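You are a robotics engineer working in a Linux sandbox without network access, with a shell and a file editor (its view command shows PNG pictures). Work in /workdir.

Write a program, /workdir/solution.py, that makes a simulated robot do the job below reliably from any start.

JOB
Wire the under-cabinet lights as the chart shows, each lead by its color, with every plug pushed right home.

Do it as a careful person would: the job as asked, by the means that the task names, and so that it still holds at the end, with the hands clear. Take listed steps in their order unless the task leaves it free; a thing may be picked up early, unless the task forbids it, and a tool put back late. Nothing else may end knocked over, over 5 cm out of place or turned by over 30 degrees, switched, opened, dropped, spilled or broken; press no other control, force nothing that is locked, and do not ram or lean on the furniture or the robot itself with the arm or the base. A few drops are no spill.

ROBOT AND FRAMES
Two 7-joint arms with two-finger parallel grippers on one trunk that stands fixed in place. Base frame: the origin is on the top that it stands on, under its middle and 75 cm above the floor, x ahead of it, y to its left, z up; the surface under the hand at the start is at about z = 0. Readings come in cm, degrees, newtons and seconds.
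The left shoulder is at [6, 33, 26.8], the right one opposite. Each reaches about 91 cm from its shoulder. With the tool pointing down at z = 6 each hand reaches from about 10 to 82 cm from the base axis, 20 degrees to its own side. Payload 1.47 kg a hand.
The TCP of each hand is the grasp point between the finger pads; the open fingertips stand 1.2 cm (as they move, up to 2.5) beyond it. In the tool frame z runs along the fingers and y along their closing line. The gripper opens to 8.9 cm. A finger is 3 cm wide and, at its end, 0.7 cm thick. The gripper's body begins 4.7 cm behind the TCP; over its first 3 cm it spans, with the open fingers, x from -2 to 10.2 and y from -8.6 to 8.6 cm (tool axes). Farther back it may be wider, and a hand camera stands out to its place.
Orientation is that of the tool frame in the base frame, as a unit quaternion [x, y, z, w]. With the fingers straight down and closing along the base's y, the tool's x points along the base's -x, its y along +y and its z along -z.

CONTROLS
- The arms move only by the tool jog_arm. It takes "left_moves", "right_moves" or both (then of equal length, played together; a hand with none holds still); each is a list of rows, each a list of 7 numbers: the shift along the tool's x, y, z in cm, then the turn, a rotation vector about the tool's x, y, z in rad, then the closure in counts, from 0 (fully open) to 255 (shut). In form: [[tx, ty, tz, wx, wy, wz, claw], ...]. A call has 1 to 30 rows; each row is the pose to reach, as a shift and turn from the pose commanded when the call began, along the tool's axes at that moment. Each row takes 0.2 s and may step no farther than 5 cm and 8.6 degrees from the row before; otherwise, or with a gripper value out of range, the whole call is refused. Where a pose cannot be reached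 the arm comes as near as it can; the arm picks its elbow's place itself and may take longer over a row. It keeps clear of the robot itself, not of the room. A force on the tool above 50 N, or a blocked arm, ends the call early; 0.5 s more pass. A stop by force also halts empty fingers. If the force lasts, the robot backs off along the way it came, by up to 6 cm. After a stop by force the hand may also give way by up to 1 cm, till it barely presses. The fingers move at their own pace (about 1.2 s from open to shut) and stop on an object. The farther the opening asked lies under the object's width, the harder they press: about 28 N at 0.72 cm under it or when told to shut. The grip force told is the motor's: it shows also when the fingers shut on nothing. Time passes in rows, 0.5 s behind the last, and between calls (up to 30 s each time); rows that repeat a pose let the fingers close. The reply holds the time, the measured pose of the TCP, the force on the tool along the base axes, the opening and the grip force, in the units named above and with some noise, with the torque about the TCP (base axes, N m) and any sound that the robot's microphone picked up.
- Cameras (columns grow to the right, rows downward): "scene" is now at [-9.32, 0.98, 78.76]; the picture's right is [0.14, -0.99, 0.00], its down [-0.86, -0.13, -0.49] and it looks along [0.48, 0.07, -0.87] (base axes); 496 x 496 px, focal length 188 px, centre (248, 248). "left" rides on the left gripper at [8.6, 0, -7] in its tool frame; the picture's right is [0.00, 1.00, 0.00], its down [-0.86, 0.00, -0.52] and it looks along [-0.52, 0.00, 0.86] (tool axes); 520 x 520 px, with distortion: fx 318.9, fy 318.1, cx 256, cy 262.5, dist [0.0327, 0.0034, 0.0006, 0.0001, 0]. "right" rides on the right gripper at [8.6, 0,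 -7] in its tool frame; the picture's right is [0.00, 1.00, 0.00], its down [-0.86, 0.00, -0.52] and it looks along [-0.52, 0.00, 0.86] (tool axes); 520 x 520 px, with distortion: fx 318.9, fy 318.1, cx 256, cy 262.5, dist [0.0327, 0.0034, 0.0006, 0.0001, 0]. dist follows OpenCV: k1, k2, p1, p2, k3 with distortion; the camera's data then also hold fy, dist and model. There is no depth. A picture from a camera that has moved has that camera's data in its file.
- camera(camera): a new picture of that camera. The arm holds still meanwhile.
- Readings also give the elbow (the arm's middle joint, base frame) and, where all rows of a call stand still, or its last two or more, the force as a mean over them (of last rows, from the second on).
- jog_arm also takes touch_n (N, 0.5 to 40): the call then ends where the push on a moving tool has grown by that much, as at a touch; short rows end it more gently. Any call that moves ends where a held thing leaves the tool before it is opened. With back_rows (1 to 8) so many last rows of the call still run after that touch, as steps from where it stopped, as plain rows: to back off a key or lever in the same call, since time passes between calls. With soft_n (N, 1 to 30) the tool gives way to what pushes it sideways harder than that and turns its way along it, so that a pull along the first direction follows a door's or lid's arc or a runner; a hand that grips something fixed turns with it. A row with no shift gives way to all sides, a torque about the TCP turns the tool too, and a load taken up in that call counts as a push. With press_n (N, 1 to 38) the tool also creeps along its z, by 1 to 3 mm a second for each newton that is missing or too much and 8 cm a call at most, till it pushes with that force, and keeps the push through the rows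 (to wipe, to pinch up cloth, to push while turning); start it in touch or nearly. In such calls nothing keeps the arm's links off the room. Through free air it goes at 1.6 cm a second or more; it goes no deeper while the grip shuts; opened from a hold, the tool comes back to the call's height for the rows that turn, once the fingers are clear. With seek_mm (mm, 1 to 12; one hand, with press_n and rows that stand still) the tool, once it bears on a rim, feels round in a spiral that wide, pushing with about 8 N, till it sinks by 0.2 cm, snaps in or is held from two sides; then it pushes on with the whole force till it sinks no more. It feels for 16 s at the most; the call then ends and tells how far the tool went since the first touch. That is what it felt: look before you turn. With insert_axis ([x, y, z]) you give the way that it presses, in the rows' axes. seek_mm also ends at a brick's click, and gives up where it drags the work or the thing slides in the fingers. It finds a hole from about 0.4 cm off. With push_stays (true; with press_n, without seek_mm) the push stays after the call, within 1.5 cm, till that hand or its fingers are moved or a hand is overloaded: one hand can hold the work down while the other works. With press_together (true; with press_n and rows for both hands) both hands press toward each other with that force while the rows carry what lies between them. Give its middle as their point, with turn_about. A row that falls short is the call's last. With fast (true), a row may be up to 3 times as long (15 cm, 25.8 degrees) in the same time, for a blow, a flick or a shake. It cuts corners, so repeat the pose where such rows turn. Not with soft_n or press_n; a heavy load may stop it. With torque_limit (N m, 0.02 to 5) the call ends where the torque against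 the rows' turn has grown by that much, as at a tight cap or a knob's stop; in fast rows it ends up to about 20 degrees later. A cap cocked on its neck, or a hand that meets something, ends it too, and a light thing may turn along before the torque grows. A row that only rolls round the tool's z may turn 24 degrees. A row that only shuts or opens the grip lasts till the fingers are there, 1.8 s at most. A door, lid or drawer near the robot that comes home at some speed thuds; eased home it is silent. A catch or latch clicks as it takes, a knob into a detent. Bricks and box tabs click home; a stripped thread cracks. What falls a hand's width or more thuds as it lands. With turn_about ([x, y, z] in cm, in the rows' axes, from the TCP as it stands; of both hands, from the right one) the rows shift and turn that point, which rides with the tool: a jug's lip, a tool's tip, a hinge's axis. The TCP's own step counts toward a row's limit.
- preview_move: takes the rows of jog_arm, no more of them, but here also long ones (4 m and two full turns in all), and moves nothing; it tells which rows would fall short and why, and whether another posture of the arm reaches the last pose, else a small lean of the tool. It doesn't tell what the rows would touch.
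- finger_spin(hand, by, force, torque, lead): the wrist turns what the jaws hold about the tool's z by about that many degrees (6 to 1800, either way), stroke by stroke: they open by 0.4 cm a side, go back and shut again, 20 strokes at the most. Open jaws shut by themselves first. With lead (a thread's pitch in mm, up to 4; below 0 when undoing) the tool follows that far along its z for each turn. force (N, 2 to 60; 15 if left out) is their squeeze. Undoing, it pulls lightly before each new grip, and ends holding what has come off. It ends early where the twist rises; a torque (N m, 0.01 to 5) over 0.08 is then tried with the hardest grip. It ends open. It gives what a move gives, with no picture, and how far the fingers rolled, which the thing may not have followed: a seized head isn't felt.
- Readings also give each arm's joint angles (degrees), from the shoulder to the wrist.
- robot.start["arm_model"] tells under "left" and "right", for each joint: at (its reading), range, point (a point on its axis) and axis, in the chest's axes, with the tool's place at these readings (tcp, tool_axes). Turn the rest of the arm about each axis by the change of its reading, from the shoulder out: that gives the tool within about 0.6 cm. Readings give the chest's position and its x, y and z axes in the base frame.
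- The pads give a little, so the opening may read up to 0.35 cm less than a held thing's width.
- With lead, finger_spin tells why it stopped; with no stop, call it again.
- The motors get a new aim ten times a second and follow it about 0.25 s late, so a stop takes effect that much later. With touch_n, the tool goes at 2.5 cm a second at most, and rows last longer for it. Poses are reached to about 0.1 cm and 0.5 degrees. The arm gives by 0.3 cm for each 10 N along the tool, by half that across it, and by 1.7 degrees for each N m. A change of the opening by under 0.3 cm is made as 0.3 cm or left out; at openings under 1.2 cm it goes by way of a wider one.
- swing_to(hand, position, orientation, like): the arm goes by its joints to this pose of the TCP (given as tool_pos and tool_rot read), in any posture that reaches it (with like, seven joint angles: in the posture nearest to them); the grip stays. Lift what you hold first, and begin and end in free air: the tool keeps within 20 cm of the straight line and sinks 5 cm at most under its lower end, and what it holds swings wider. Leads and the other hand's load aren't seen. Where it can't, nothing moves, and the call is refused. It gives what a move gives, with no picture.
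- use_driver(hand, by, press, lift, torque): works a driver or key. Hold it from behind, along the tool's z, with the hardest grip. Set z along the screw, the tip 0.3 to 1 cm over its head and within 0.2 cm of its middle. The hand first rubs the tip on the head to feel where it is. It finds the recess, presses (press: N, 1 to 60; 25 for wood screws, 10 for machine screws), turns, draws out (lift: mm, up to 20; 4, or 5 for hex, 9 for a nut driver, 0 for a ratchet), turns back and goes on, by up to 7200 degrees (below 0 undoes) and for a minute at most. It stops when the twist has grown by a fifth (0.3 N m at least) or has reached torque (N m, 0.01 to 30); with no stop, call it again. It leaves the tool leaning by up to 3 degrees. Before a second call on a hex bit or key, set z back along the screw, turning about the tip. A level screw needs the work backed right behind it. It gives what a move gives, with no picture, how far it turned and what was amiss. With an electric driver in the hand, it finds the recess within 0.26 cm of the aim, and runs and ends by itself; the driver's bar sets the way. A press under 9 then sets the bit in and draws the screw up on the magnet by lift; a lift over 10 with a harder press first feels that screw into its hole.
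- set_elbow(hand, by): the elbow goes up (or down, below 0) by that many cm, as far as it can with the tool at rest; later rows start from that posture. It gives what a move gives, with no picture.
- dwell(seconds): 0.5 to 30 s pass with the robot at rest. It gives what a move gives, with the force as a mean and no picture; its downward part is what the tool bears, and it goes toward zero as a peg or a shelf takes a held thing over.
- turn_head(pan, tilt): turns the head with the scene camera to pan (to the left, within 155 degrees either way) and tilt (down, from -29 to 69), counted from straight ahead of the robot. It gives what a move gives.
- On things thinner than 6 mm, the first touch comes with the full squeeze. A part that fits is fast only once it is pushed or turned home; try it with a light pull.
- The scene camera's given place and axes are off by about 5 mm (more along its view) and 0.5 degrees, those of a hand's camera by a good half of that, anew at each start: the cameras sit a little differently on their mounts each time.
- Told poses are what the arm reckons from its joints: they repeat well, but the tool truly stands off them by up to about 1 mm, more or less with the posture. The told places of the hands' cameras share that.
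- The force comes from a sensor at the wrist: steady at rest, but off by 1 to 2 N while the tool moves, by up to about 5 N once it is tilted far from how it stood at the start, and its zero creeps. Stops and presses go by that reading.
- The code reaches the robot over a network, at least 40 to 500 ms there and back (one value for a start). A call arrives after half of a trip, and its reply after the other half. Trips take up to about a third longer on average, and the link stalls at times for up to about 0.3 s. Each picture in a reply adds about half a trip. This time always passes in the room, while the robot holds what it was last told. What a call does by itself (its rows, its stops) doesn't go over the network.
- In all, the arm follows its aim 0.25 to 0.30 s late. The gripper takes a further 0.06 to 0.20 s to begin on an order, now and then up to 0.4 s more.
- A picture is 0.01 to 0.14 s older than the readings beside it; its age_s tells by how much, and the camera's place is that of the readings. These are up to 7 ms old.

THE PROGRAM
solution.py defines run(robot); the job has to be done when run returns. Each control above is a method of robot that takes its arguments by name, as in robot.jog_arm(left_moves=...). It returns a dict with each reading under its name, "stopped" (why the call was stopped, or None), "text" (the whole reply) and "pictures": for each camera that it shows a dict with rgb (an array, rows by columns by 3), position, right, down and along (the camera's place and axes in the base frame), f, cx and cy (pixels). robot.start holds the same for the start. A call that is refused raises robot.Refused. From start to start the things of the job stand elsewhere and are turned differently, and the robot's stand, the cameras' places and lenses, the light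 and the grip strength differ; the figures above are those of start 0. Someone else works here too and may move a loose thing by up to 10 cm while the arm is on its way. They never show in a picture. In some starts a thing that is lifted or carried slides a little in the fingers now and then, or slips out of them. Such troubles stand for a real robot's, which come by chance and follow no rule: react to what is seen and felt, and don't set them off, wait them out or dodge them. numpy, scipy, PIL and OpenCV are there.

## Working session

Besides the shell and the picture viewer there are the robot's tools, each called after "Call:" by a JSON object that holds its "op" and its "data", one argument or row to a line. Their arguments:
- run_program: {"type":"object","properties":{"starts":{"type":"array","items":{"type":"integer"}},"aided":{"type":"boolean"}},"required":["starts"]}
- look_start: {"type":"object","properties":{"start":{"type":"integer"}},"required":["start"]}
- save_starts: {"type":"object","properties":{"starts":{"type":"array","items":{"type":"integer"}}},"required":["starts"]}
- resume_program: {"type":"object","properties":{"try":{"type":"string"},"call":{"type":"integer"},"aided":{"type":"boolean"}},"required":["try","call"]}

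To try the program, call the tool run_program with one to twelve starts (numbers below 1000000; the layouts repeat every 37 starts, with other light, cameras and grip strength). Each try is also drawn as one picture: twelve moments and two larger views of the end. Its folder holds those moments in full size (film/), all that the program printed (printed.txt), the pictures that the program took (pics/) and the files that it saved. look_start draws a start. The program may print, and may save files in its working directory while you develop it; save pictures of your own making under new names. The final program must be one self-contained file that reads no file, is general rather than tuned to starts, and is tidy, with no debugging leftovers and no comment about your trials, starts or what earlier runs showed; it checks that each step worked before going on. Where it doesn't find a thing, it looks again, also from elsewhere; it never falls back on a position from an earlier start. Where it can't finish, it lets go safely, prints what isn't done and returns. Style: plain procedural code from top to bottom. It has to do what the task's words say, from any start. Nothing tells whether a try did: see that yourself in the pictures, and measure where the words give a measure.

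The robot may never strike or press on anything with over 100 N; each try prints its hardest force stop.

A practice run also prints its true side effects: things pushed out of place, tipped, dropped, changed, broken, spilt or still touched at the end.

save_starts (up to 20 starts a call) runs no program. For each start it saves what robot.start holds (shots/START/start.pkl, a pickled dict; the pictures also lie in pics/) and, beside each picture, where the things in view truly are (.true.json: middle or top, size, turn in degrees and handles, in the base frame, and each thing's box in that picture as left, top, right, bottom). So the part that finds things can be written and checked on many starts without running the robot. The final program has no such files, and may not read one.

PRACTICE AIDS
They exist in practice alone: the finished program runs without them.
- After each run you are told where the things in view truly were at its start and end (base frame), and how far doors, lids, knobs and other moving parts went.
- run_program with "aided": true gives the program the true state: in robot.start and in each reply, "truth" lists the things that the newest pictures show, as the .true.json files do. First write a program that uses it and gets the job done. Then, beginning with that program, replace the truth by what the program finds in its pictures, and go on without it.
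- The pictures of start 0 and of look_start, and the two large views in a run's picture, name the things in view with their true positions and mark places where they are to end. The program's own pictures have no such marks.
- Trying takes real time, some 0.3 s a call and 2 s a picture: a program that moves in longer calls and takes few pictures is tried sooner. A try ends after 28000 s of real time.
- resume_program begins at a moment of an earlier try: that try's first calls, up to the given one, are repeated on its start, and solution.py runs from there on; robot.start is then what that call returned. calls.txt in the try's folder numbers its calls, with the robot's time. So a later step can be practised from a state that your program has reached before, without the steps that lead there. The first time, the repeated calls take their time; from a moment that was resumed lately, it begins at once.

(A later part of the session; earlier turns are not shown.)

Call:
{"op": "run_program", "data": {
  "starts": [767850,295455,346849,59371,982506,859790,872461,844094,2351,748664,492514,379283]
}}

```text
start 767850: the program ran to its end; ended at 1768 s after 574 calls; force stops 0; side effects: none; picture: runs/050_start767850/film.png
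truly, at the start (base frame, cm): black lead middle [23.7, 10.8, 0.2]; black plug middle [26.3, 31.7, 0.6], turned -7.0 degrees; black plug middle [21.2, -10.1, 0.6], turned 173.0 degrees; yellow lead middle [24.9, -7.4, 0.6]; yellow plug middle [31.9, 11.9, 0.6], turned 147.0 degrees; yellow plug middle [23.3, -28.3, 0.6], turned -3.0 degrees; red lead middle [27.2, 3.0, 0.2]; red plug middle [28.1, 24.0, 0.6], turned -3.0 degrees; green lead middle [30.8, -4.7, 0.2]; green plug middle [29.4, 16.3, 0.6], turned 4.0 degrees; green plug middle [32.1, -25.8, 0.6], turned -176.0 degrees; blue lead middle [36.6, -3.4, 0.2]; blue plug middle [33.5, 17.4, 0.6], turned 0.0 degrees; blue plug middle [39.9, -24.1, 0.6], turned -174.0 degrees; purple lead middle [35.4, -13.8, 0.3]; purple plug middle [38.4, 7.0, 0.6], turned -4.0 degrees
truly, at the end (base frame, cm): black lead middle [30.5, 14.2, 1.7]; black plug middle [41.2, 8.5, 4.2], turned -90.0 degrees; yellow lead middle [30.8, 19.4, 2.0]; yellow plug middle [41.2, 12.3, 4.3], turned -90.0 degrees; red lead middle [30.5, -2.1, 1.9]; red plug middle [41.2, -9.4, 4.2], turned -90.0 degrees; red plug middle [41.2, 4.7, 4.2], turned -90.0 degrees; green lead middle [37.3, -10.5, 3.4]; green plug middle [41.2, -13.1, 4.2], turned -89.0 degrees; green plug middle [41.2, -2.5, 4.3], turned -90.0 degrees; blue lead middle [30.8, -22.0, 3.4]; blue plug middle [41.2, -16.9, 4.2], turned -90.0 degrees; blue plug middle [41.1, -27.5, 4.2], turned -91.0 degrees; purple lead middle [32.7, -25.7, 3.2]; purple plug middle [41.2, -20.6, 4.2], turned -90.0 degrees; purple plug middle [41.1, -35.8, 4.1], turned -88.0 degrees
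All twelve plugs are home as the chart shows.

start 295455: the program ran to its end; ended at 1115 s after 402 calls; force stops 0; side effects: none; picture: runs/050_start295455/film.png
truly, at the start (base frame, cm): black lead middle [16.6, -0.7, 0.2]; black plug middle [12.8, 20.0, 0.6], turned 11.0 degrees; black plug middle [20.5, -21.4, 0.6], turned -169.0 degrees; yellow lead middle [25.3, -14.3, 0.2]; yellow plug middle [26.2, 6.8, 0.6], turned -2.0 degrees; yellow plug middle [24.5, -35.3, 0.6], turned 178.0 degrees; red lead middle [26.9, 7.1, 0.2]; red plug middle [26.9, 28.2, 0.6], turned 0.0 degrees; red plug middle [26.8, -14.0, 0.6], turned 180.0 degrees; green lead middle [29.1, -9.5, 0.2]; green plug middle [29.5, 11.5, 0.6], turned -1.0 degrees; green plug middle [28.7, -30.6, 0.6], turned 179.0 degrees; blue lead middle [36.8, 4.8, 0.2]; blue plug middle [37.9, 25.8, 0.6], turned -3.0 degrees; blue plug middle [35.6, -16.3, 0.6], turned 177.0 degrees; purple lead middle [37.0, -13.1, 0.2]
truly, at the end (base frame, cm): black lead middle [30.7, 14.1, 1.7]; black plug middle [41.2, 8.5, 4.2], turned -90.0 degrees; yellow lead middle [30.8, 20.5, 1.8]; yellow plug middle [41.1, 28.5, 4.3], turned -89.0 degrees; yellow plug middle [41.2, 12.3, 4.2], turned -91.0 degrees; red lead middle [30.5, -2.3, 2.1]; red plug middle [41.2, -9.4, 4.2], turned -90.0 degrees; red plug middle [41.2, 4.7, 4.2], turned -89.0 degrees; green lead middle [30.4, -6.7, 2.0]; green plug middle [41.1, -13.1, 4.3], turned -90.0 degrees; green plug middle [41.2, -2.5, 4.2], turned -90.0 degrees; blue lead middle [30.3, -21.8, 2.0]; blue plug middle [41.2, -16.9, 4.2], turned -90.0 degrees; blue plug middle [41.1, -27.5, 4.2], turned -90.0 degrees; purple lead middle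 [30.8, -29.0, 2.6]; purple plug middle [41.1, -35.8, 4.2], turned -90.0 degrees
All twelve plugs are home as the chart shows.

start 346849: the program ran to its end; ended at 1364 s after 452 calls; force stops 0; side effects: none; picture: runs/050_start346849/film.png
truly, at the start (base frame, cm): black lead middle [22.7, 6.4, 0.3]; yellow lead middle [22.2, -14.6, 0.2]; red lead middle [26.4, 7.7, 0.2]; green lead middle [37.2, -5.0, 0.3]; green plug middle [41.7, 15.6, 0.6], turned -10.0 degrees; green plug middle [33.4, -25.7, 0.6], turned 170.0 degrees; blue lead middle [39.8, 7.5, 0.3]; blue plug middle [41.2, 28.5, 0.6], turned -3.0 degrees; blue plug middle [38.5, -13.5, 0.6], turned 179.0 degrees; purple lead middle [40.1, -16.0, 0.4]; purple plug middle [37.9, 4.9, 0.6], turned 6.0 degrees; purple plug middle [41.1, -37.1, 0.6], turned -177.0 degrees; wiring chart middle [63.6, -0.7, 13.3], turned -87.0 degrees
truly, at the end (base frame, cm): black lead middle [30.5, 14.4, 1.9]; black plug middle [41.2, 8.5, 4.2], turned -90.0 degrees; yellow lead middle [30.8, 20.7, 1.8]; yellow plug middle [41.2, 12.2, 4.2], turned -89.0 degrees; red lead middle [30.5, -2.8, 2.2]; red plug middle [41.1, -9.5, 4.3], turned -89.0 degrees; red plug middle [41.2, 4.7, 4.3], turned -90.0 degrees; green lead middle [30.6, -7.8, 2.1]; green plug middle [41.1, -13.1, 4.2], turned 89.0 degrees; green plug middle [41.2, -2.5, 4.2], turned 91.0 degrees; blue lead middle [30.5, -22.0, 1.8]; blue plug middle [41.1, -27.5, 4.2], turned -90.0 degrees; blue plug middle [41.2, -16.9, 4.2], turned -90.0 degrees; purple lead middle [30.7, -27.6, 1.9]; purple plug middle [41.2, -35.8, 4.2], turned -90.0 degrees; purple plug middle [41.1, -20.6, 4.3], turned -90.0 degrees
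All twelve plugs are home as the chart shows.

start 59371: the program ran to its end; ended at 2008 s after 645 calls; force stops 0; side effects: none; picture: runs/050_start59371/film.png
truly, at the start (base frame, cm): black lead middle [47.9, 18.1, 0.2]; black plug middle [68.6, 14.1, 0.6], turned -101.0 degrees; black plug middle [27.2, 22.1, 0.6], turned 79.0 degrees; yellow lead middle [41.9, 8.5, 0.2]; yellow plug middle [63.0, 9.1, 0.6], turned -88.0 degrees; yellow plug middle [20.9, 7.9, 0.6], turned 92.0 degrees; red lead middle [52.6, 11.8, 0.2]; red plug middle [73.4, 9.0, 0.6], turned -98.0 degrees; red plug middle [31.7, 14.6, 0.6], turned 82.0 degrees; green lead middle [45.3, 3.4, 0.2]; green plug middle [66.4, 3.7, 0.6], turned -89.0 degrees; green plug middle [24.2, 3.0, 0.6], turned 91.0 degrees; blue lead middle [60.5, 1.3, 0.2]; blue plug middle [81.6, 1.2, 0.6], turned -90.0 degrees; blue plug middle [39.4, 1.5, 0.6], turned 90.0 degrees; purple lead middle [39.9, -1.2, 0.2]
truly, at the end (base frame, cm): red lead middle [52.8, 4.4, 2.2]; red plug middle [45.6, -6.2, 4.2], turned -180.0 degrees; green lead middle [49.5, 3.8, 1.9]; green plug middle [52.5, -6.2, 4.2], turned 180.0 degrees; green plug middle [41.9, -6.2, 4.2], turned -180.0 degrees; blue lead middle [36.3, 1.0, 2.1]; blue plug middle [27.5, -6.1, 4.3], turned -29.0 degrees; blue plug middle [38.0, -6.2, 4.2], turned -177.0 degrees; purple lead middle [27.2, 4.2, 1.7]; purple plug middle [19.2, -6.2, 4.2], turned -180.0 degrees; purple plug middle [34.4, -6.1, 4.3], turned -180.0 degrees; wiring chart middle [60.0, -27.4, 13.3], turned -179.0 degrees
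All twelve plugs are home as the chart shows.

start 982506: the program ran to its end; ended at 1455 s after 463 calls; force stops 0; side effects: none; picture: runs/050_start982506/film.png
truly, at the start (base frame, cm): black lead middle [17.5, -12.9, 0.2]; black plug middle [18.9, 8.1, 0.6], turned -4.0 degrees; yellow lead middle [24.7, -27.4, 0.2]; yellow plug middle [24.5, -6.3, 0.6], turned 1.0 degrees; red lead middle [35.1, -3.2, 0.3]; red plug middle [30.4, 17.4, 0.6], turned 13.0 degrees; red plug middle [40.4, -23.6, 0.6], turned -170.0 degrees; green lead middle [35.7, -32.0, 0.2]; green plug middle [30.0, -11.6, 0.6], turned 16.0 degrees; green plug middle [41.2, -52.3, 0.6], turned -166.0 degrees; blue lead middle [36.2, -8.0, 0.3]; blue plug middle [40.2, 12.7, 0.6], turned -9.0 degrees; blue plug middle [33.5, -28.8, 0.6], turned 174.0 degrees; purple lead middle [36.9, -24.8, 0.3]; purple plug middle [41.1, -4.3, 0.6], turned -19.0 degrees; purple plug middle [35.1, -45.8, 0.6], turned 180.0 degrees
truly, at the end (base frame, cm): black lead middle [30.5, 4.1, 1.7]; black plug middle [41.2, 9.5, 4.2], turned -90.0 degrees; black plug middle [41.2, -1.5, 4.2], turned -90.0 degrees; yellow lead middle [30.9, 10.6, 1.7]; yellow plug middle [41.2, 18.5, 4.2], turned -90.0 degrees; yellow plug middle [41.2, 2.3, 4.2], turned -90.0 degrees; red lead middle [30.8, -14.2, 1.8]; red plug middle [41.2, -19.4, 4.2], turned -90.0 degrees; red plug middle [41.2, -5.3, 4.2], turned -90.0 degrees; green lead middle [30.6, -17.5, 1.8]; green plug middle [41.2, -23.1, 4.2], turned -89.0 degrees; blue lead middle [30.6, -31.2, 2.0]; blue plug middle [41.2, -37.5, 4.2], turned 90.0 degrees; blue plug middle [41.2, -26.9, 4.2], turned 90.0 degrees; purple lead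 middle [34.3, -35.3, 1.9]; purple plug middle [41.2, -45.8, 4.2], turned -91.0 degrees
All twelve plugs are home as the chart shows.

start 859790: the program ran to its end; ended at 1387 s after 504 calls; force stops 0; side effects: none; picture: runs/050_start859790/film.png
truly, at the start (base frame, cm): black lead middle [16.7, 5.4, 0.2]; yellow lead middle [27.6, -15.2, 0.2]; yellow plug middle [24.7, 5.6, 0.6], turned 8.0 degrees; yellow plug middle [30.6, -36.1, 0.6], turned -172.0 degrees; red lead middle [30.0, 1.4, 0.2]; red plug middle [30.5, 22.4, 0.6], turned -1.0 degrees; red plug middle [29.6, -19.7, 0.6], turned 179.0 degrees; green lead middle [40.1, 1.2, 0.2]; green plug middle [41.0, 22.2, 0.6], turned -2.0 degrees; green plug middle [39.3, -19.9, 0.6], turned 178.0 degrees; blue lead middle [36.0, 13.7, 0.2]; blue plug middle [37.8, 34.7, 0.6], turned -5.0 degrees; blue plug middle [34.1, -7.3, 0.6], turned 175.0 degrees; purple lead middle [35.6, -6.0, 0.2]; purple plug middle [37.4, 15.0, 0.6], turned -9.0 degrees; purple plug middle [34.6, -27.0, 0.6], turned 177.0 degrees
truly, at the end (base frame, cm): black lead middle [30.3, 19.2, 1.8]; black plug middle [41.2, 13.5, 4.1], turned -89.0 degrees; yellow lead middle [30.8, 25.9, 1.7]; yellow plug middle [41.2, 17.3, 4.2], turned -91.0 degrees; red lead middle [30.6, 1.9, 2.0]; red plug middle [41.2, -4.4, 4.2], turned -90.0 degrees; red plug middle [41.2, 9.7, 4.2], turned -89.0 degrees; green lead middle [31.9, -6.1, 2.0]; green plug middle [41.2, -8.1, 4.2], turned 94.0 degrees; green plug middle [41.2, 2.5, 4.2], turned 90.0 degrees; blue lead middle [30.5, -18.1, 1.9]; blue plug middle [41.2, -11.9, 4.2], turned -90.0 degrees; blue plug middle [41.2, -22.5, 4.2], turned -90.0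 degrees; purple lead middle [31.1, -23.5, 2.0]; purple plug middle [41.2, -30.8, 4.2], turned -90.0 degrees; purple plug middle [41.2, -15.6, 4.2], turned -90.0 degrees
All twelve plugs are home as the chart shows.

start 872461: the program ran to its end; ended at 1274 s after 425 calls; force stops 0; side effects: none; picture: runs/050_start872461/film.png
truly, at the start (base frame, cm): black lead middle [16.1, -3.1, 0.3]; black plug middle [11.5, 17.4, 0.6], turned 15.0 degrees; yellow lead middle [20.5, -10.6, 0.2]; yellow plug middle [23.8, 10.1, 0.6], turned -9.0 degrees; yellow plug middle [17.1, -31.4, 0.6], turned 172.0 degrees; red lead middle [26.3, -3.5, 0.2]; red plug middle [24.2, 17.5, 0.6], turned 6.0 degrees; red plug middle [28.4, -24.5, 0.6], turned -174.0 degrees; green lead middle [35.3, -12.3, 0.2]; green plug middle [41.4, 7.8, 0.6], turned -17.0 degrees; green plug middle [28.9, -32.3, 0.6], turned 164.0 degrees; blue lead middle [32.0, 4.0, 0.2]; blue plug middle [32.9, 25.1, 0.6], turned 0.0 degrees; blue plug middle [31.4, -17.0, 0.6], turned -177.0 degrees; purple lead middle [34.2, -6.5, 0.5]; purple plug middle [30.6, 14.2, 0.6], turned 3.0 degrees
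truly, at the end (base frame, cm): black lead middle [30.5, 13.9, 2.1]; black plug middle [41.2, 8.5, 4.2], turned 90.0 degrees; yellow lead middle [30.9, 20.6, 1.8]; yellow plug middle [41.2, 12.3, 4.2], turned -90.0 degrees; red lead middle [30.6, -2.7, 2.0]; red plug middle [41.1, -9.4, 4.3], turned -86.0 degrees; red plug middle [41.1, 4.7, 4.3], turned -91.0 degrees; green lead middle [34.7, -12.9, 2.7]; green plug middle [41.2, -2.5, 4.2], turned -90.0 degrees; green plug middle [41.2, -13.1, 4.2], turned -90.0 degrees; blue lead middle [30.5, -22.0, 2.1]; blue plug middle [41.1, -27.5, 4.3], turned -90.0 degrees; blue plug middle [41.2, -16.9, 4.3], turned -89.0 degrees; purple lead middle [30.9, -27.0, 1.8]; purple plug middle [41.1, -20.6, 4.2], turned -91.0 degrees; purple plug middle [41.1, -35.8, 4.2], turned -90.0 degrees
All twelve plugs are home as the chart shows.

start 844094: the program ran to its end; ended at 1847 s after 624 calls; force stops 0; side effects: none; picture: runs/050_start844094/film.png
truly, at the start (base frame, cm): black lead middle [17.1, -17.1, 0.2]; black plug middle [15.1, 3.8, 0.6], turned 6.0 degrees; yellow lead middle [35.6, -29.9, 0.4]; yellow plug middle [30.6, -50.4, 0.6], turned 166.0 degrees; red lead middle [27.8, -10.8, 0.2]; red plug middle [28.8, 10.3, 0.6], turned -3.0 degrees; green lead middle [31.7, -19.1, 0.2]; green plug middle [31.9, -40.2, 0.6], turned 178.0 degrees; blue lead middle [40.3, -13.4, 0.3]; blue plug middle [40.4, -34.4, 0.6], turned 178.0 degrees; purple lead middle [39.2, -24.1, 0.3]; purple plug middle [38.5, -45.1, 0.6], turned 178.0 degrees; wiring chart middle [62.2, -18.6, 13.3], turned -92.0 degrees
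truly, at the end (base frame, cm): black lead middle [30.4, 3.4, 1.8]; black plug middle [41.2, 9.5, 4.1], turned 90.0 degrees; black plug middle [41.1, -1.5, 4.1], turned 94.0 degrees; yellow lead middle [31.7, 10.1, 2.3]; yellow plug middle [41.1, 18.5, 4.1], turned -89.0 degrees; yellow plug middle [41.1, 2.3, 4.2], turned -89.0 degrees; red lead middle [30.5, -11.9, 2.0]; red plug middle [41.2, -19.4, 4.2], turned -90.0 degrees; red plug middle [41.2, -5.3, 4.2], turned -90.0 degrees; green lead middle [30.6, -16.8, 1.7]; green plug middle [41.2, -23.1, 4.2], turned -90.0 degrees; blue lead middle [30.5, -31.0, 2.3]; blue plug middle [41.2, -37.5, 4.2], turned -90.0 degrees; blue plug middle [41.2, -26.9, 4.2], turned -90.0 degrees; purple lead middle [30.6, -38.1, 1.9]; purple plug middle [41.2, -30.6, 4.2], turned -89.0 degrees
All twelve plugs are home as the chart shows.

start 2351: the program ran to its end; ended at 1816 s after 570 calls; force stops 0; side effects: none; picture: runs/050_start2351/film.png
truly, at the start (base frame, cm): black lead middle [51.8, 15.0, 0.2]; black plug middle [72.6, 11.5, 0.6], turned -99.0 degrees; black plug middle [31.0, 18.4, 0.6], turned 81.0 degrees; yellow lead middle [43.9, 13.1, 0.2]; yellow plug middle [64.8, 10.1, 0.6], turned -98.0 degrees; yellow plug middle [23.0, 16.0, 0.6], turned 82.0 degrees; red lead middle [63.7, 6.5, 0.2]; red plug middle [84.7, 4.9, 0.6], turned -94.0 degrees; red plug middle [42.7, 8.1, 0.6], turned 86.0 degrees; green lead middle [49.7, 4.0, 0.2]; green plug middle [70.8, 3.1, 0.6], turned -92.0 degrees; green plug middle [28.7, 4.8, 0.6], turned 88.0 degrees; blue lead middle [60.0, -5.7, 0.2]; blue plug middle [81.0, -5.6, 0.6], turned -90.0 degrees; blue plug middle [38.9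, -5.7, 0.6], turned 90.0 degrees; purple lead middle [49.9, -2.1, 0.2]
truly, at the end (base frame, cm): red lead middle [52.5, 4.4, 2.1]; red plug middle [45.6, -6.1, 4.2], turned -179.0 degrees; green lead middle [47.0, 4.6, 1.9]; green plug middle [52.5, -6.1, 4.2], turned 180.0 degrees; green plug middle [41.9, -6.2, 4.2], turned -180.0 degrees; blue lead middle [31.4, 4.1, 2.9]; blue plug middle [38.1, -6.1, 4.3], turned 2.0 degrees; blue plug middle [27.5, -6.1, 4.2], turned 176.0 degrees; purple lead middle [29.7, 1.8, 1.8]; purple plug middle [19.2, -6.2, 4.2], turned -160.0 degrees; purple plug middle [34.4, -6.1, 4.3], turned 52.0 degrees; wiring chart middle [58.4, -28.4, 13.3], turned 179.0 degrees
All twelve plugs are home as the chart shows.

start 748664: the program ran to its end; ended at 1277 s after 468 calls; force stops 0; side effects: none; picture: runs/050_start748664/film.png
truly, at the start (base frame, cm): black lead middle [22.5, 8.6, 0.2]; black plug middle [22.3, 29.7, 0.6], turned 1.0 degrees; black plug middle [22.8, -12.5, 0.6], turned -179.0 degrees; yellow lead middle [19.1, -3.0, 0.2]; yellow plug middle [17.2, 18.0, 0.6], turned 5.0 degrees; yellow plug middle [21.1, -24.0, 0.6], turned -175.0 degrees; red lead middle [28.2, 1.2, 0.3]; red plug middle [27.8, 22.0, 0.6], turned 12.0 degrees; red plug middle [27.5, -19.6, 0.6], turned -173.0 degrees; green lead middle [27.7, -4.9, 0.2]; green plug middle [23.2, 15.6, 0.6], turned 6.0 degrees; green plug middle [31.8, -25.5, 0.6], turned -170.0 degrees; blue lead middle [40.7, -2.9, 0.2]; blue plug middle [39.6, 18.1, 0.6], turned 3.0 degrees; blue plug middle [41.7, -24.0, 0.6], turned -177.0 degrees; purple lead middle [35.2, -5.1, 0.2]
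truly, at the end (base frame, cm): black lead middle [30.4, 14.6, 1.8]; black plug middle [41.2, 8.5, 4.2], turned -90.0 degrees; yellow lead middle [30.8, 20.5, 2.0]; yellow plug middle [41.2, 12.3, 4.2], turned -90.0 degrees; red lead middle [30.6, -2.1, 2.0]; red plug middle [41.2, -9.4, 4.2], turned -90.0 degrees; red plug middle [41.2, 4.7, 4.2], turned -90.0 degrees; green lead middle [30.4, -7.3, 2.0]; green plug middle [41.2, -13.1, 4.3], turned -90.0 degrees; green plug middle [41.2, -2.5, 4.2], turned -89.0 degrees; blue lead middle [35.8, -18.7, 1.4]; blue plug middle [41.2, -27.5, 4.2], turned -90.0 degrees; blue plug middle [41.1, -16.9, 4.3], turned -89.0 degrees; purple lead middle [30.7, -28.2, 1.8]; purple plug middle [41.2, -35.8, 4.2], turned -90.0 degrees; purple plug middle [41.2, -20.6, 4.2], turned -90.0 degrees
All twelve plugs are home as the chart shows.

start 492514: the program ran to its end; ended at 1347 s after 497 calls; force stops 0; side effects: none; picture: runs/050_start492514/film.png
truly, at the start (base frame, cm): black lead middle [22.5, 1.2, 0.2]; black plug middle [23.8, 22.2, 0.6], turned -3.0 degrees; yellow lead middle [24.9, -15.4, 0.2]; yellow plug middle [28.3, 5.4, 0.6], turned -9.0 degrees; red lead middle [24.2, -5.9, 0.2]; red plug middle [27.9, 14.8, 0.6], turned -11.0 degrees; green lead middle [32.1, -12.0, 0.2]; green plug middle [32.0, 9.1, 0.6], turned 1.0 degrees; green plug middle [32.5, -33.0, 0.6], turned -179.0 degrees; blue lead middle [36.4, -4.4, 0.2]; blue plug middle [40.3, 15.5, 0.6], turned 8.0 degrees; blue plug middle [33.9, -24.4, 0.6], turned -170.0 degrees; purple lead middle [38.2, -11.1, 0.3]; purple plug middle [36.3, 9.7, 0.6], turned 12.0 degrees; purple plug middle [37.4, -32.1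, 0.6], turned -179.0 degrees; wiring chart middle [62.2, -16.2, 13.3], turned -88.0 degrees
truly, at the end (base frame, cm): black lead middle [30.5, 9.2, 1.9]; black plug middle [41.2, 14.5, 4.2], turned -90.0 degrees; black plug middle [41.2, 3.5, 4.2], turned -90.0 degrees; yellow lead middle [30.9, 15.9, 1.8]; yellow plug middle [41.2, 23.5, 4.2], turned -90.0 degrees; yellow plug middle [41.1, 7.3, 4.3], turned -91.0 degrees; red lead middle [30.5, -7.4, 2.2]; red plug middle [41.1, -14.4, 4.3], turned -91.0 degrees; red plug middle [41.2, -0.3, 4.3], turned -89.0 degrees; green lead middle [30.4, -12.3, 1.8]; green plug middle [41.1, -18.1, 4.2], turned -90.0 degrees; blue lead middle [30.7, -26.6, 3.5]; blue plug middle [41.2, -21.9, 4.2], turned -90.0 degrees; blue plug middle [41.1, -32.5, 4.3], turned -90.0 degrees; purple lead middle [31.3, -31.3, 1.6]; purple plug middle [41.1, -25.6, 4.3], turned -91.0 degrees
All twelve plugs are home as the chart shows.

start 379283: the program ran to its end; ended at 1347 s after 483 calls; force stops 0; side effects: none; picture: runs/050_start379283/film.png
truly, at the start (base frame, cm): black lead middle [20.4, -0.5, 0.2]; black plug middle [20.5, 20.5, 0.6], turned 0.0 degrees; black plug middle [20.4, -21.6, 0.6], turned 180.0 degrees; yellow lead middle [25.7, -15.0, 0.4]; yellow plug middle [16.4, 2.4, 0.6], turned 53.0 degrees; yellow plug middle [27.6, -35.7, 0.6], turned -177.0 degrees; red lead middle [25.7, 1.8, 0.2]; red plug middle [25.0, 22.9, 0.6], turned 2.0 degrees; red plug middle [26.6, -19.2, 0.6], turned -177.0 degrees; green lead middle [33.0, -3.6, 0.2]; green plug middle [35.2, 17.2, 0.6], turned -14.0 degrees; green plug middle [33.4, -24.6, 0.6], turned -179.0 degrees; blue lead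 middle [30.2, 6.4, 0.2]; blue plug middle [30.0, 27.5, 0.6], turned 2.0 degrees; blue plug middle [28.5, -14.6, 0.6], turned 173.0 degrees; purple lead middle [40.5, -9.0, 0.2]
truly, at the end (base frame, cm): black lead middle [30.3, 19.5, 2.1]; black plug middle [41.2, 13.5, 4.2], turned -88.0 degrees; black plug middle [41.2, 24.5, 4.2], turned -91.0 degrees; yellow lead middle [30.8, 25.9, 3.0]; yellow plug middle [41.2, 33.5, 4.3], turned -92.0 degrees; yellow plug middle [41.2, 17.3, 4.2], turned -90.0 degrees; red lead middle [30.5, 2.7, 1.9]; red plug middle [41.2, -4.4, 4.2], turned -90.0 degrees; red plug middle [41.2, 9.7, 4.3], turned -90.0 degrees; green lead middle [31.7, 0.0, 2.0]; green plug middle [41.2, -8.1, 4.2], turned -90.0 degrees; green plug middle [41.2, 2.5, 4.2], turned -90.0 degrees; blue lead middle [30.6, -16.1, 2.0]; blue plug middle [41.1, -22.5, 4.2], turned -90.0 degrees; blue plug middle [41.1, -11.9, 4.3], turned -90.0 degrees; purple lead middle [37.1, -22.5, 3.7]
All twelve plugs are home as the chart shows.
```

```bash
cd /workdir && md5sum solution.py old/final_050.py && ls -d runs/050* | head -20 && cat dev/row.py && python dev/row.py runs/050_*
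```

```text
4158f58b63a5242fa5706242afa69eb4  solution.py
4158f58b63a5242fa5706242afa69eb4  old/final_050.py
runs/050_start2351
runs/050_start295455
runs/050_start346849
runs/050_start379283
runs/050_start492514
runs/050_start59371
runs/050_start748664
runs/050_start767850
runs/050_start844094
runs/050_start859790
runs/050_start872461
runs/050_start982506
# top view of all twelve ports from a try's last four pictures -> dev/m1.png
exec(open('dev/lib.py').read())
def pic(f):
    d=json.load(open(f[:-4]+'.json')); p={k:(np.array(v,float) if isinstance(v,list) else v) for k,v in d.items()}; p['rgb']=cv2.imread(f)[...,::-1].copy(); return p
rows=[]
for run in sys.argv[1:]:
    fs=sorted(glob.glob(run+'/pics/*.png'),key=lambda f:int(f.split('/')[-1].split('_')[0]))
    scene=[f for f in fs if 'scene' in f] or glob.glob(run+'/film/*scene*.png')
    _,rail=rail_in_scene(pic(scene[0])); rail['yaw']=round(rail['yaw']/90)*90.
    o=rail['origin']
    if rail['yaw']==0: o[0]=42.55; o[1]=round((o[1]+3.9)/5)*5-3.9
    else: o[1]=-7.5; o[0]=51.1
    P=[pic(f) for f in fs[-4:]]; cells=[]
    for s in PORT_S:
        c=from_rail(rail,s,0,PORT_Z); p=min(P,key=lambda p:span(p['position']-c))
        pts=from_rail(rail,*np.meshgrid(s+np.arange(-1.8,1.8,.036),np.arange(1.0,-3.4,-.036)),PORT_Z)
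        v=sample(p,p['rgb'],pts).astype(float); v=np.clip(v/np.percentile(p['rgb'],90,axis=(0,1))*225,0,255).astype(np.uint8); v[:,:2]=255; v[:2]=255; cells.append(v)
    r=np.hstack(cells); cv2.putText(r,run.split('start')[1],(3,14),0,.45,(255,0,0),1); rows.append(r)
cv2.imwrite('dev/m1.png',np.vstack(rows)[...,::-1])
```

View /workdir/dev/m1.png

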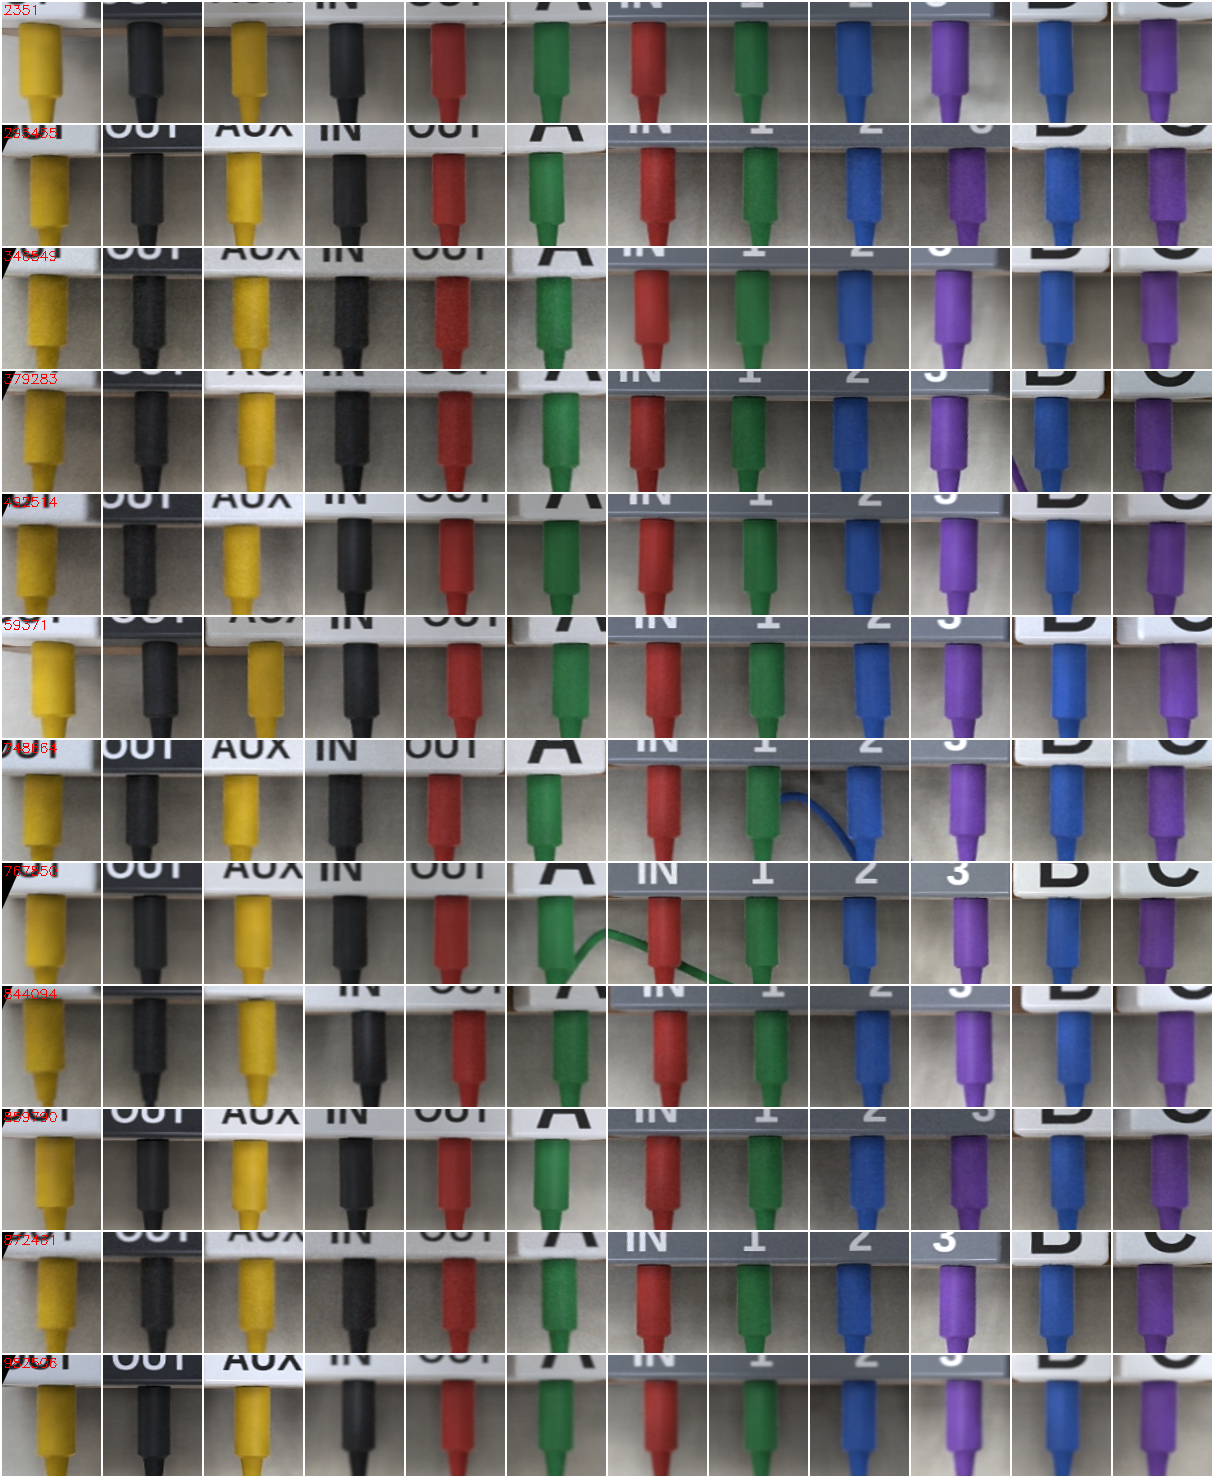

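```bash
cd /workdir && sed -n 1,80p solution.py && grep -n -i "chart" solution.py && cat src/80_main.py && for r in runs/050_*; do echo $r $(tail -n 2 $r/printed.txt); done; ls runs/050_start2351 runs/050_start2351/film
```

```text
"""Wire the under-cabinet lights as the chart shows.

Lengths are in cm and angles in degrees. The rail frame has s along the rail (to the right,
seen from the front), t into the rail and z up, from the foot of the middle of its front.
A tool pose is (position, (yaw, pitch, roll)): with all angles zero the fingers point down,
close along the base's y, and the hand camera stands on the side of the base's +x.
A plug is held pointing along the yaw, so its tip is under the camera.
"""
import cv2
import numpy as np
from scipy.optimize import least_squares, minimize
from scipy.spatial.transform import Rotation

# The rail: its ports from left to right, and its devices (from s, to s, depth, grey level).
PORT_S = np.array([-32.4, -23.4, -16.2, -12.4, -8.6, -1.4, 5.5, 9.2, 13.0, 16.7, 23.6, 31.9])
PORT_NAMES = ["sensor OUT", "driver OUT", "dimmer AUX", "dimmer IN", "dimmer OUT", "light A",
              "splitter IN", "splitter 1", "splitter 2", "splitter 3", "light B", "light C"]
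DEVICES = [(-34.8, -30.1, 5.0, 222), (-28.7, -20.0, 5.0, 56), (-18.2, -6.6, 5.0, 222), (-3.2, 0.4, 2.6, 222),
           (3.7, 18.6, 5.0, 113), (21.8, 25.4, 2.6, 222), (30.1, 33.7, 2.6, 222)]
RAIL_HALF, RAIL_DEPTH, BOARD_TOP, DEVICE_TOP, PORT_Z = 36.5, 9.0, 3.0, 5.4, 4.2

# The leads: their colors, how these show against white, and a plug's measures from its middle.
COLORS = ["red", "yellow", "green", "blue", "purple", "black"]
TONES = np.array([[0.89, 0.35, 0.36], [1.09, 0.94, 0.32], [0.31, 0.67, 0.44], [0.30, 0.49, 0.96], [0.56, 0.38, 0.85]])
PLUG_RADIUS, PLUG_HALF, PLUG_SHOULDER, PLUG_BACK, CORD_LENGTH = 0.6, 2.3, 1.35, -1.25, 38.0

# The hands: openings, heights of the TCP, and how far behind its middle a plug is gripped.
SIDE = {"left": 1, "right": -1}
FEET = np.array([[6.0, 33.0, 0.0], [6.0, -33.0, 0.0], [0.0, 0.0, 0.0]])
OPEN, WIDE, NARROW, SHUT = 8.9, 5.8, 2.3, 0.0
ON_TABLE, OVER_CORDS, HOVER, HIGH, HANGING = 2.62, 2.95, 13.0, 32.0, 49.0
GRIP_BACK = 0.75
IN_HAND, PLUG_WIDTHS = np.array([GRIP_BACK, 0.0, ON_TABLE - PLUG_RADIUS]), (1.05, 1.4)
LAID_OUT = 36.0
MOST_STEPS, MOST_CHECKS = 70, 6
UP = np.array([0.0, 0.0, 1.0])

# In the tool frame: the hand camera with its right, down and along, and the outer corner of an open finger.
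CAMERA_PLACE = np.array([8.6, 0.0, -7.0])
CAMERA_AXES = np.array([[0.0, 1.0, 0.0], [-0.856, 0.0, -0.517], [-0.517, 0.0, 0.856]])
FINGER_CORNER = np.array([1.5, 5.19, 1.03])


# ---------------------------------------------------------------- geometry

def heading(yaw):
    return np.stack([np.cos(np.radians(yaw)), np.sin(np.radians(yaw)), np.zeros(np.shape(yaw))], -1)


def bearing(vector):
    return np.degrees(np.arctan2(vector[..., 1], vector[..., 0]))


def span(vector):
    """The level length of a vector."""
    return np.hypot(vector[..., 0], vector[..., 1])


def wrap(angle):
    return (angle + 180.0) % 360.0 - 180.0


def at_height(position, z):
    return np.array([position[0], position[1], z])


def patch(position, yaw, ahead, aside, cell=0.1):
    """A level grid of points around a position, over (from, to) along the yaw and across it."""
    u, v = np.meshgrid(*[np.linspace(a, b, round((b - a) / cell) + 1) for a, b in (ahead, aside)])
    return position + u[..., None] * heading(yaw) + v[..., None] * heading(yaw + 90)


def tool_axes(angles):
    yaw, pitch, roll = angles
    return Rotation.from_euler("ZXY", [yaw, roll, -pitch], degrees=True).as_matrix() @ np.diag([1.0, -1.0, -1.0])


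def rail_axes(rail):
    return np.array([heading(rail["yaw"] - 90), heading(rail["yaw"]), UP])

1:"""Wire the under-cabinet lights as the chart shows.
277:    """Take a hand out to its own side, or high over the chart if that is there."""
287:    """Leave the table to one hand: the other parks, and this one comes forward if it is over the chart."""
449:def read_chart(picture, rail):
450:    """The color that the chart draws at each port, or None where that is not plain to see.
1086:        views[hand].append(look_at_chart(job, hand, 36))
1087:    job["charts"] = {hand: views[hand][-1] for hand in SIDE}
1092:def look_at_chart(job, hand, distance):
1115:    """The color that belongs in each port, or None if the chart can't be read from any of several places."""
1119:            job["charts"][hand] = look_at_chart(job, hand, distance)
1120:        wiring = read_chart(in_base_frame(job["charts"][hand], job["errors"][hand]), job["rail"])
1220:        print("Not done: the chart could not be read, so no lead is plugged in.")
1228:        print("All twelve plugs are home as the chart shows.")


# ---------------------------------------------------------------- the job

def study_rail(job):
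    """Each hand in turn looks at the ports from several sides. Tells whether that has fixed the rail's place."""
    rail, views = job["rail"], {hand: [] for hand in SIDE}
    for hand in SIDE:
        make_way(job, hand)
        s = min(range(-24, 25), key=lambda s: abs(span(from_rail(rail, s, -8.0) - shoulder(hand)) - 46))
        for ds, turn, pitch, distance, below in [(-10, 15, -35, 19, 10), (0, 45, -30, 20, 10), (0, 0, 0, 17, -5),
                                                 (0, -20, -30, 20, 10), (8, 0, -20, 26, 10)]:
            position, angles = viewing_pose(from_rail(rail, s + ds * SIDE[hand], 0.0, PORT_Z),
                                            (rail["yaw"] + 180 + turn * SIDE[hand], pitch, 0), distance, below)
            if abs(wrist_turn(hand, position, angles[0])) < 168 and move(job, hand, position, angles, hold=2):
                views[hand].append(look(job, hand))
        views[hand].append(look_at_chart(job, hand, 36))
    job["charts"] = {hand: views[hand][-1] for hand in SIDE}
    job["rail"], job["errors"], agreed = fit_rail(views, likeliest_place(views["left"] + views["right"], rail))
    return min(agreed.values()) >= 10


def look_at_chart(job, hand, distance):
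    rail = job["rail"]
    move(job, hand, *viewing_pose(from_rail(rail, 0.0, 20.0, 16.0), (rail["yaw"] + 180, -15, 0), distance, 5), hold=1)
    return look(job, hand)


def find_rail(job):
    """Find the rail with the head's camera, looking about if need be, then measure it with the hands' cameras."""
    robot = job["robot"]
    picture = robot.start["pictures"]["scene"]
    for pan in (0, -25, 25, None):
        score, job["rail"] = rail_in_scene(picture)
        if score > 0.45 and study_rail(job):
            return True
        if pan is not None:
            for hand in SIDE:
                rise(job, hand, HANGING - 5)
            job["reading"] = robot.turn_head(pan=pan, tilt=55)
            picture = robot.camera(camera="scene")["pictures"]["scene"]
    return False


def find_wiring(job):
    """The color that belongs in each port, or None if the chart can't be read from any of several places."""
    for hand, distance in [("left", None), ("right", None), ("right", 31), ("left", 31), ("right", 41), ("left", 41)]:
        if distance:
            make_way(job, hand)
            job["charts"][hand] = look_at_chart(job, hand, distance)
        wiring = read_chart(in_base_frame(job["charts"][hand], job["errors"][hand]), job["rail"])
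        if wiring:
            return wiring
    return None


def look_down(job, s, t):
    """A picture of each hand from high over the table, so far to its own side of the rail's middle."""
    rail = job["rail"]
    job["opening"] = {hand: OPEN for hand in SIDE}
    jog(job, {hand: aim(hand, *pointing_at(hand, from_rail(rail, -s * SIDE[hand], t), HIGH, rail["yaw"]))
              for hand in SIDE}, hold=2)
    pictures = [look(job, hand) for hand in SIDE]
    for hand in SIDE:
        straighten(job, hand)
    return pictures


def loose_plugs(job, table, color):
    """The plugs of a color that are still to be plugged in; that of a begun lead lies within its cord's reach."""
    filled, empty = ports_of(job, color)
    plugs = [plug for plug in find_plugs(table, color)
             if empty and all(span(plug["position"] - port_place(job, port)) < CORD_LENGTH + 6 for port in filled)]
    return [plug for rank, plug in enumerate(plugs) if rank < len(empty) or plug["score"] > 0.8]


def survey(job):
    """See which ports are filled, map the table's colors and find the loose plugs; look again if something is amiss."""
    before, pictures, fronts = job["filled"], [], []
    for hand in SIDE:
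        rise(job, hand, HIGH - 6)
    for s, t in [(20.0, -9.0), (34.0, -13.0), (14.0, -11.0)]:
        pictures += look_down(job, s, t)
        fronts += [seated_fronts(job, picture) for picture in pictures[-2:]]
        job["filled"] = {port for port in job["plugged"]
                         if max((seen[port] for seen in fronts if port in seen), default=0) > -1}
        table = map_table(job, pictures, (-55, 55), (-40, 6), 0.1)
        plugs = [plug for color in range(len(COLORS)) for plug in loose_plugs(job, table, color)]
        wanted = {color for port, color in enumerate(job["wiring"]) if port not in job["filled"]}
        if wanted == {plug["color"] for plug in plugs} and before & job["plugged"] <= job["filled"]:
            break
    return table, plugs


def proud_plugs(job, pushed):
    """The ports whose plugs stand out beyond their neighbours, seen from close above.

    A plug that is in doubt, or too dark to measure, counts as proud unless it has just been pushed again.
    """
    rail, gaps = job["rail"], {port: [] for port in job["plugged"]}
    for s in (-22.0, -8.0, 9.0, 24.0):
        spot = from_rail(rail, s, -9.3)
        hand = min(SIDE, key=lambda hand: span(spot - shoulder(hand)))
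        make_way(job, hand)
        move(job, hand, *pointing_at(hand, spot, HOVER + 3, rail["yaw"]), hold=2)
        fronts = {port: max(front, -1.0) for port, front in seated_fronts(job, look(job, hand)).items()
                  if COLORS[job["wiring"][port]] != "black"}
        for port, front in fronts.items():
            gaps[port].append(max(np.percentile([*fronts.values()], 75), -0.15) - front)
    return {port for port in job["filled"] if np.mean(gaps[port] or 0.07) > (0.1 if port in pushed else 0.045)}


def reseat(job, port):
    """Take hold of a plug in its port and push it right home. Tells whether that could be done."""
    able = [hand for hand in SIDE if serves(job, hand, port)]
    hand = min(able, key=lambda hand: span(port_place(job, port) - shoulder(hand)))
    make_way(job, hand)
    held = take_seated(job, hand, port)
    if held:
        shove(job, hand)
    let_go(job, hand)
    return held


def wire(job):
    """Plug the leads in one end after the other, then check them all. Tells which ports are not right in the end."""
    pushed, checks = set(), 0
    for _ in range(MOST_STEPS):
        step = choose_step(job, *survey(job))
        if step:
            do_step(job, step)
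            pushed.clear()
            continue
        proud = proud_plugs(job, pushed)
        checks += 1
        if checks == MOST_CHECKS or not proud and len(job["filled"]) == len(PORT_S):
            return proud | set(range(len(PORT_S))) - job["filled"]
        pushed |= {port for port in sorted(proud) if reseat(job, port)}
        job["tried"].clear()
    return set(range(len(PORT_S))) - job["filled"]


def run(robot):
    job = {"robot": robot, "reading": robot.start, "opening": {hand: OPEN for hand in SIDE},
           "errors": {hand: np.zeros(9) for hand in SIDE}, "plugged": set(), "filled": set(), "tried": []}
    if not find_rail(job):
        print("Not done: the rail with the ports was not found, so no lead is plugged in.")
        return
    job["wiring"] = find_wiring(job)
    if job["wiring"] is None:
        print("Not done: the chart could not be read, so no lead is plugged in.")
        return
    wrong = wire(job)
    for hand in SIDE:
        rise(job, hand, HIGH - 6)
    for port in sorted(wrong):
        print(f"Not done: the {COLORS[job['wiring'][port]]} lead is not home in {PORT_NAMES[port]}.")
    if not wrong:
        print("All twelve plugs are home as the chart shows.")
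runs/050_start2351 All twelve plugs are home as the chart shows.
runs/050_start295455 All twelve plugs are home as the chart shows.
runs/050_start346849 All twelve plugs are home as the chart shows.
runs/050_start379283 All twelve plugs are home as the chart shows.
runs/050_start492514 All twelve plugs are home as the chart shows.
runs/050_start59371 All twelve plugs are home as the chart shows.
runs/050_start748664 All twelve plugs are home as the chart shows.
runs/050_start767850 All twelve plugs are home as the chart shows.
runs/050_start844094 All twelve plugs are home as the chart shows.
runs/050_start859790 All twelve plugs are home as the chart shows.
runs/050_start872461 All twelve plugs are home as the chart shows.
runs/050_start982506 All twelve plugs are home as the chart shows.
runs/050_start2351:
calls.txt
film
film.png
pics
printed.txt
solution.py

runs/050_start2351/film:
00_0s.png
01_41s.png
02_100s.png
03_146s.png
04_275s.png
05_396s.png
06_616s.png
07_858s.png
08_1081s.png
09_1266s.png
10_1573s.png
11_1816s.png
```

```bash
cd /workdir && python - <<'E'
import glob, cv2, numpy as np
tiles=[]
for run in sorted(glob.glob('runs/050_*')):
    fs=sorted(glob.glob(run+'/pics/*.png'),key=lambda f:int(f.split('/')[-1].split('_')[0]))
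    left=[f for f in fs[:16] if 'left' in f.split('/')[-1]]
    im=cv2.imread(left[-1])[130:390,30:490]
    cv2.putText(im,run.split('start')[1],(3,14),0,.5,(0,0,255),1)
    tiles.append(im)
cv2.imwrite('dev/m2.png',np.vstack([np.hstack(tiles[i:i+3]) for i in range(0,12,3)]))
E
```

```text
(no output)
```

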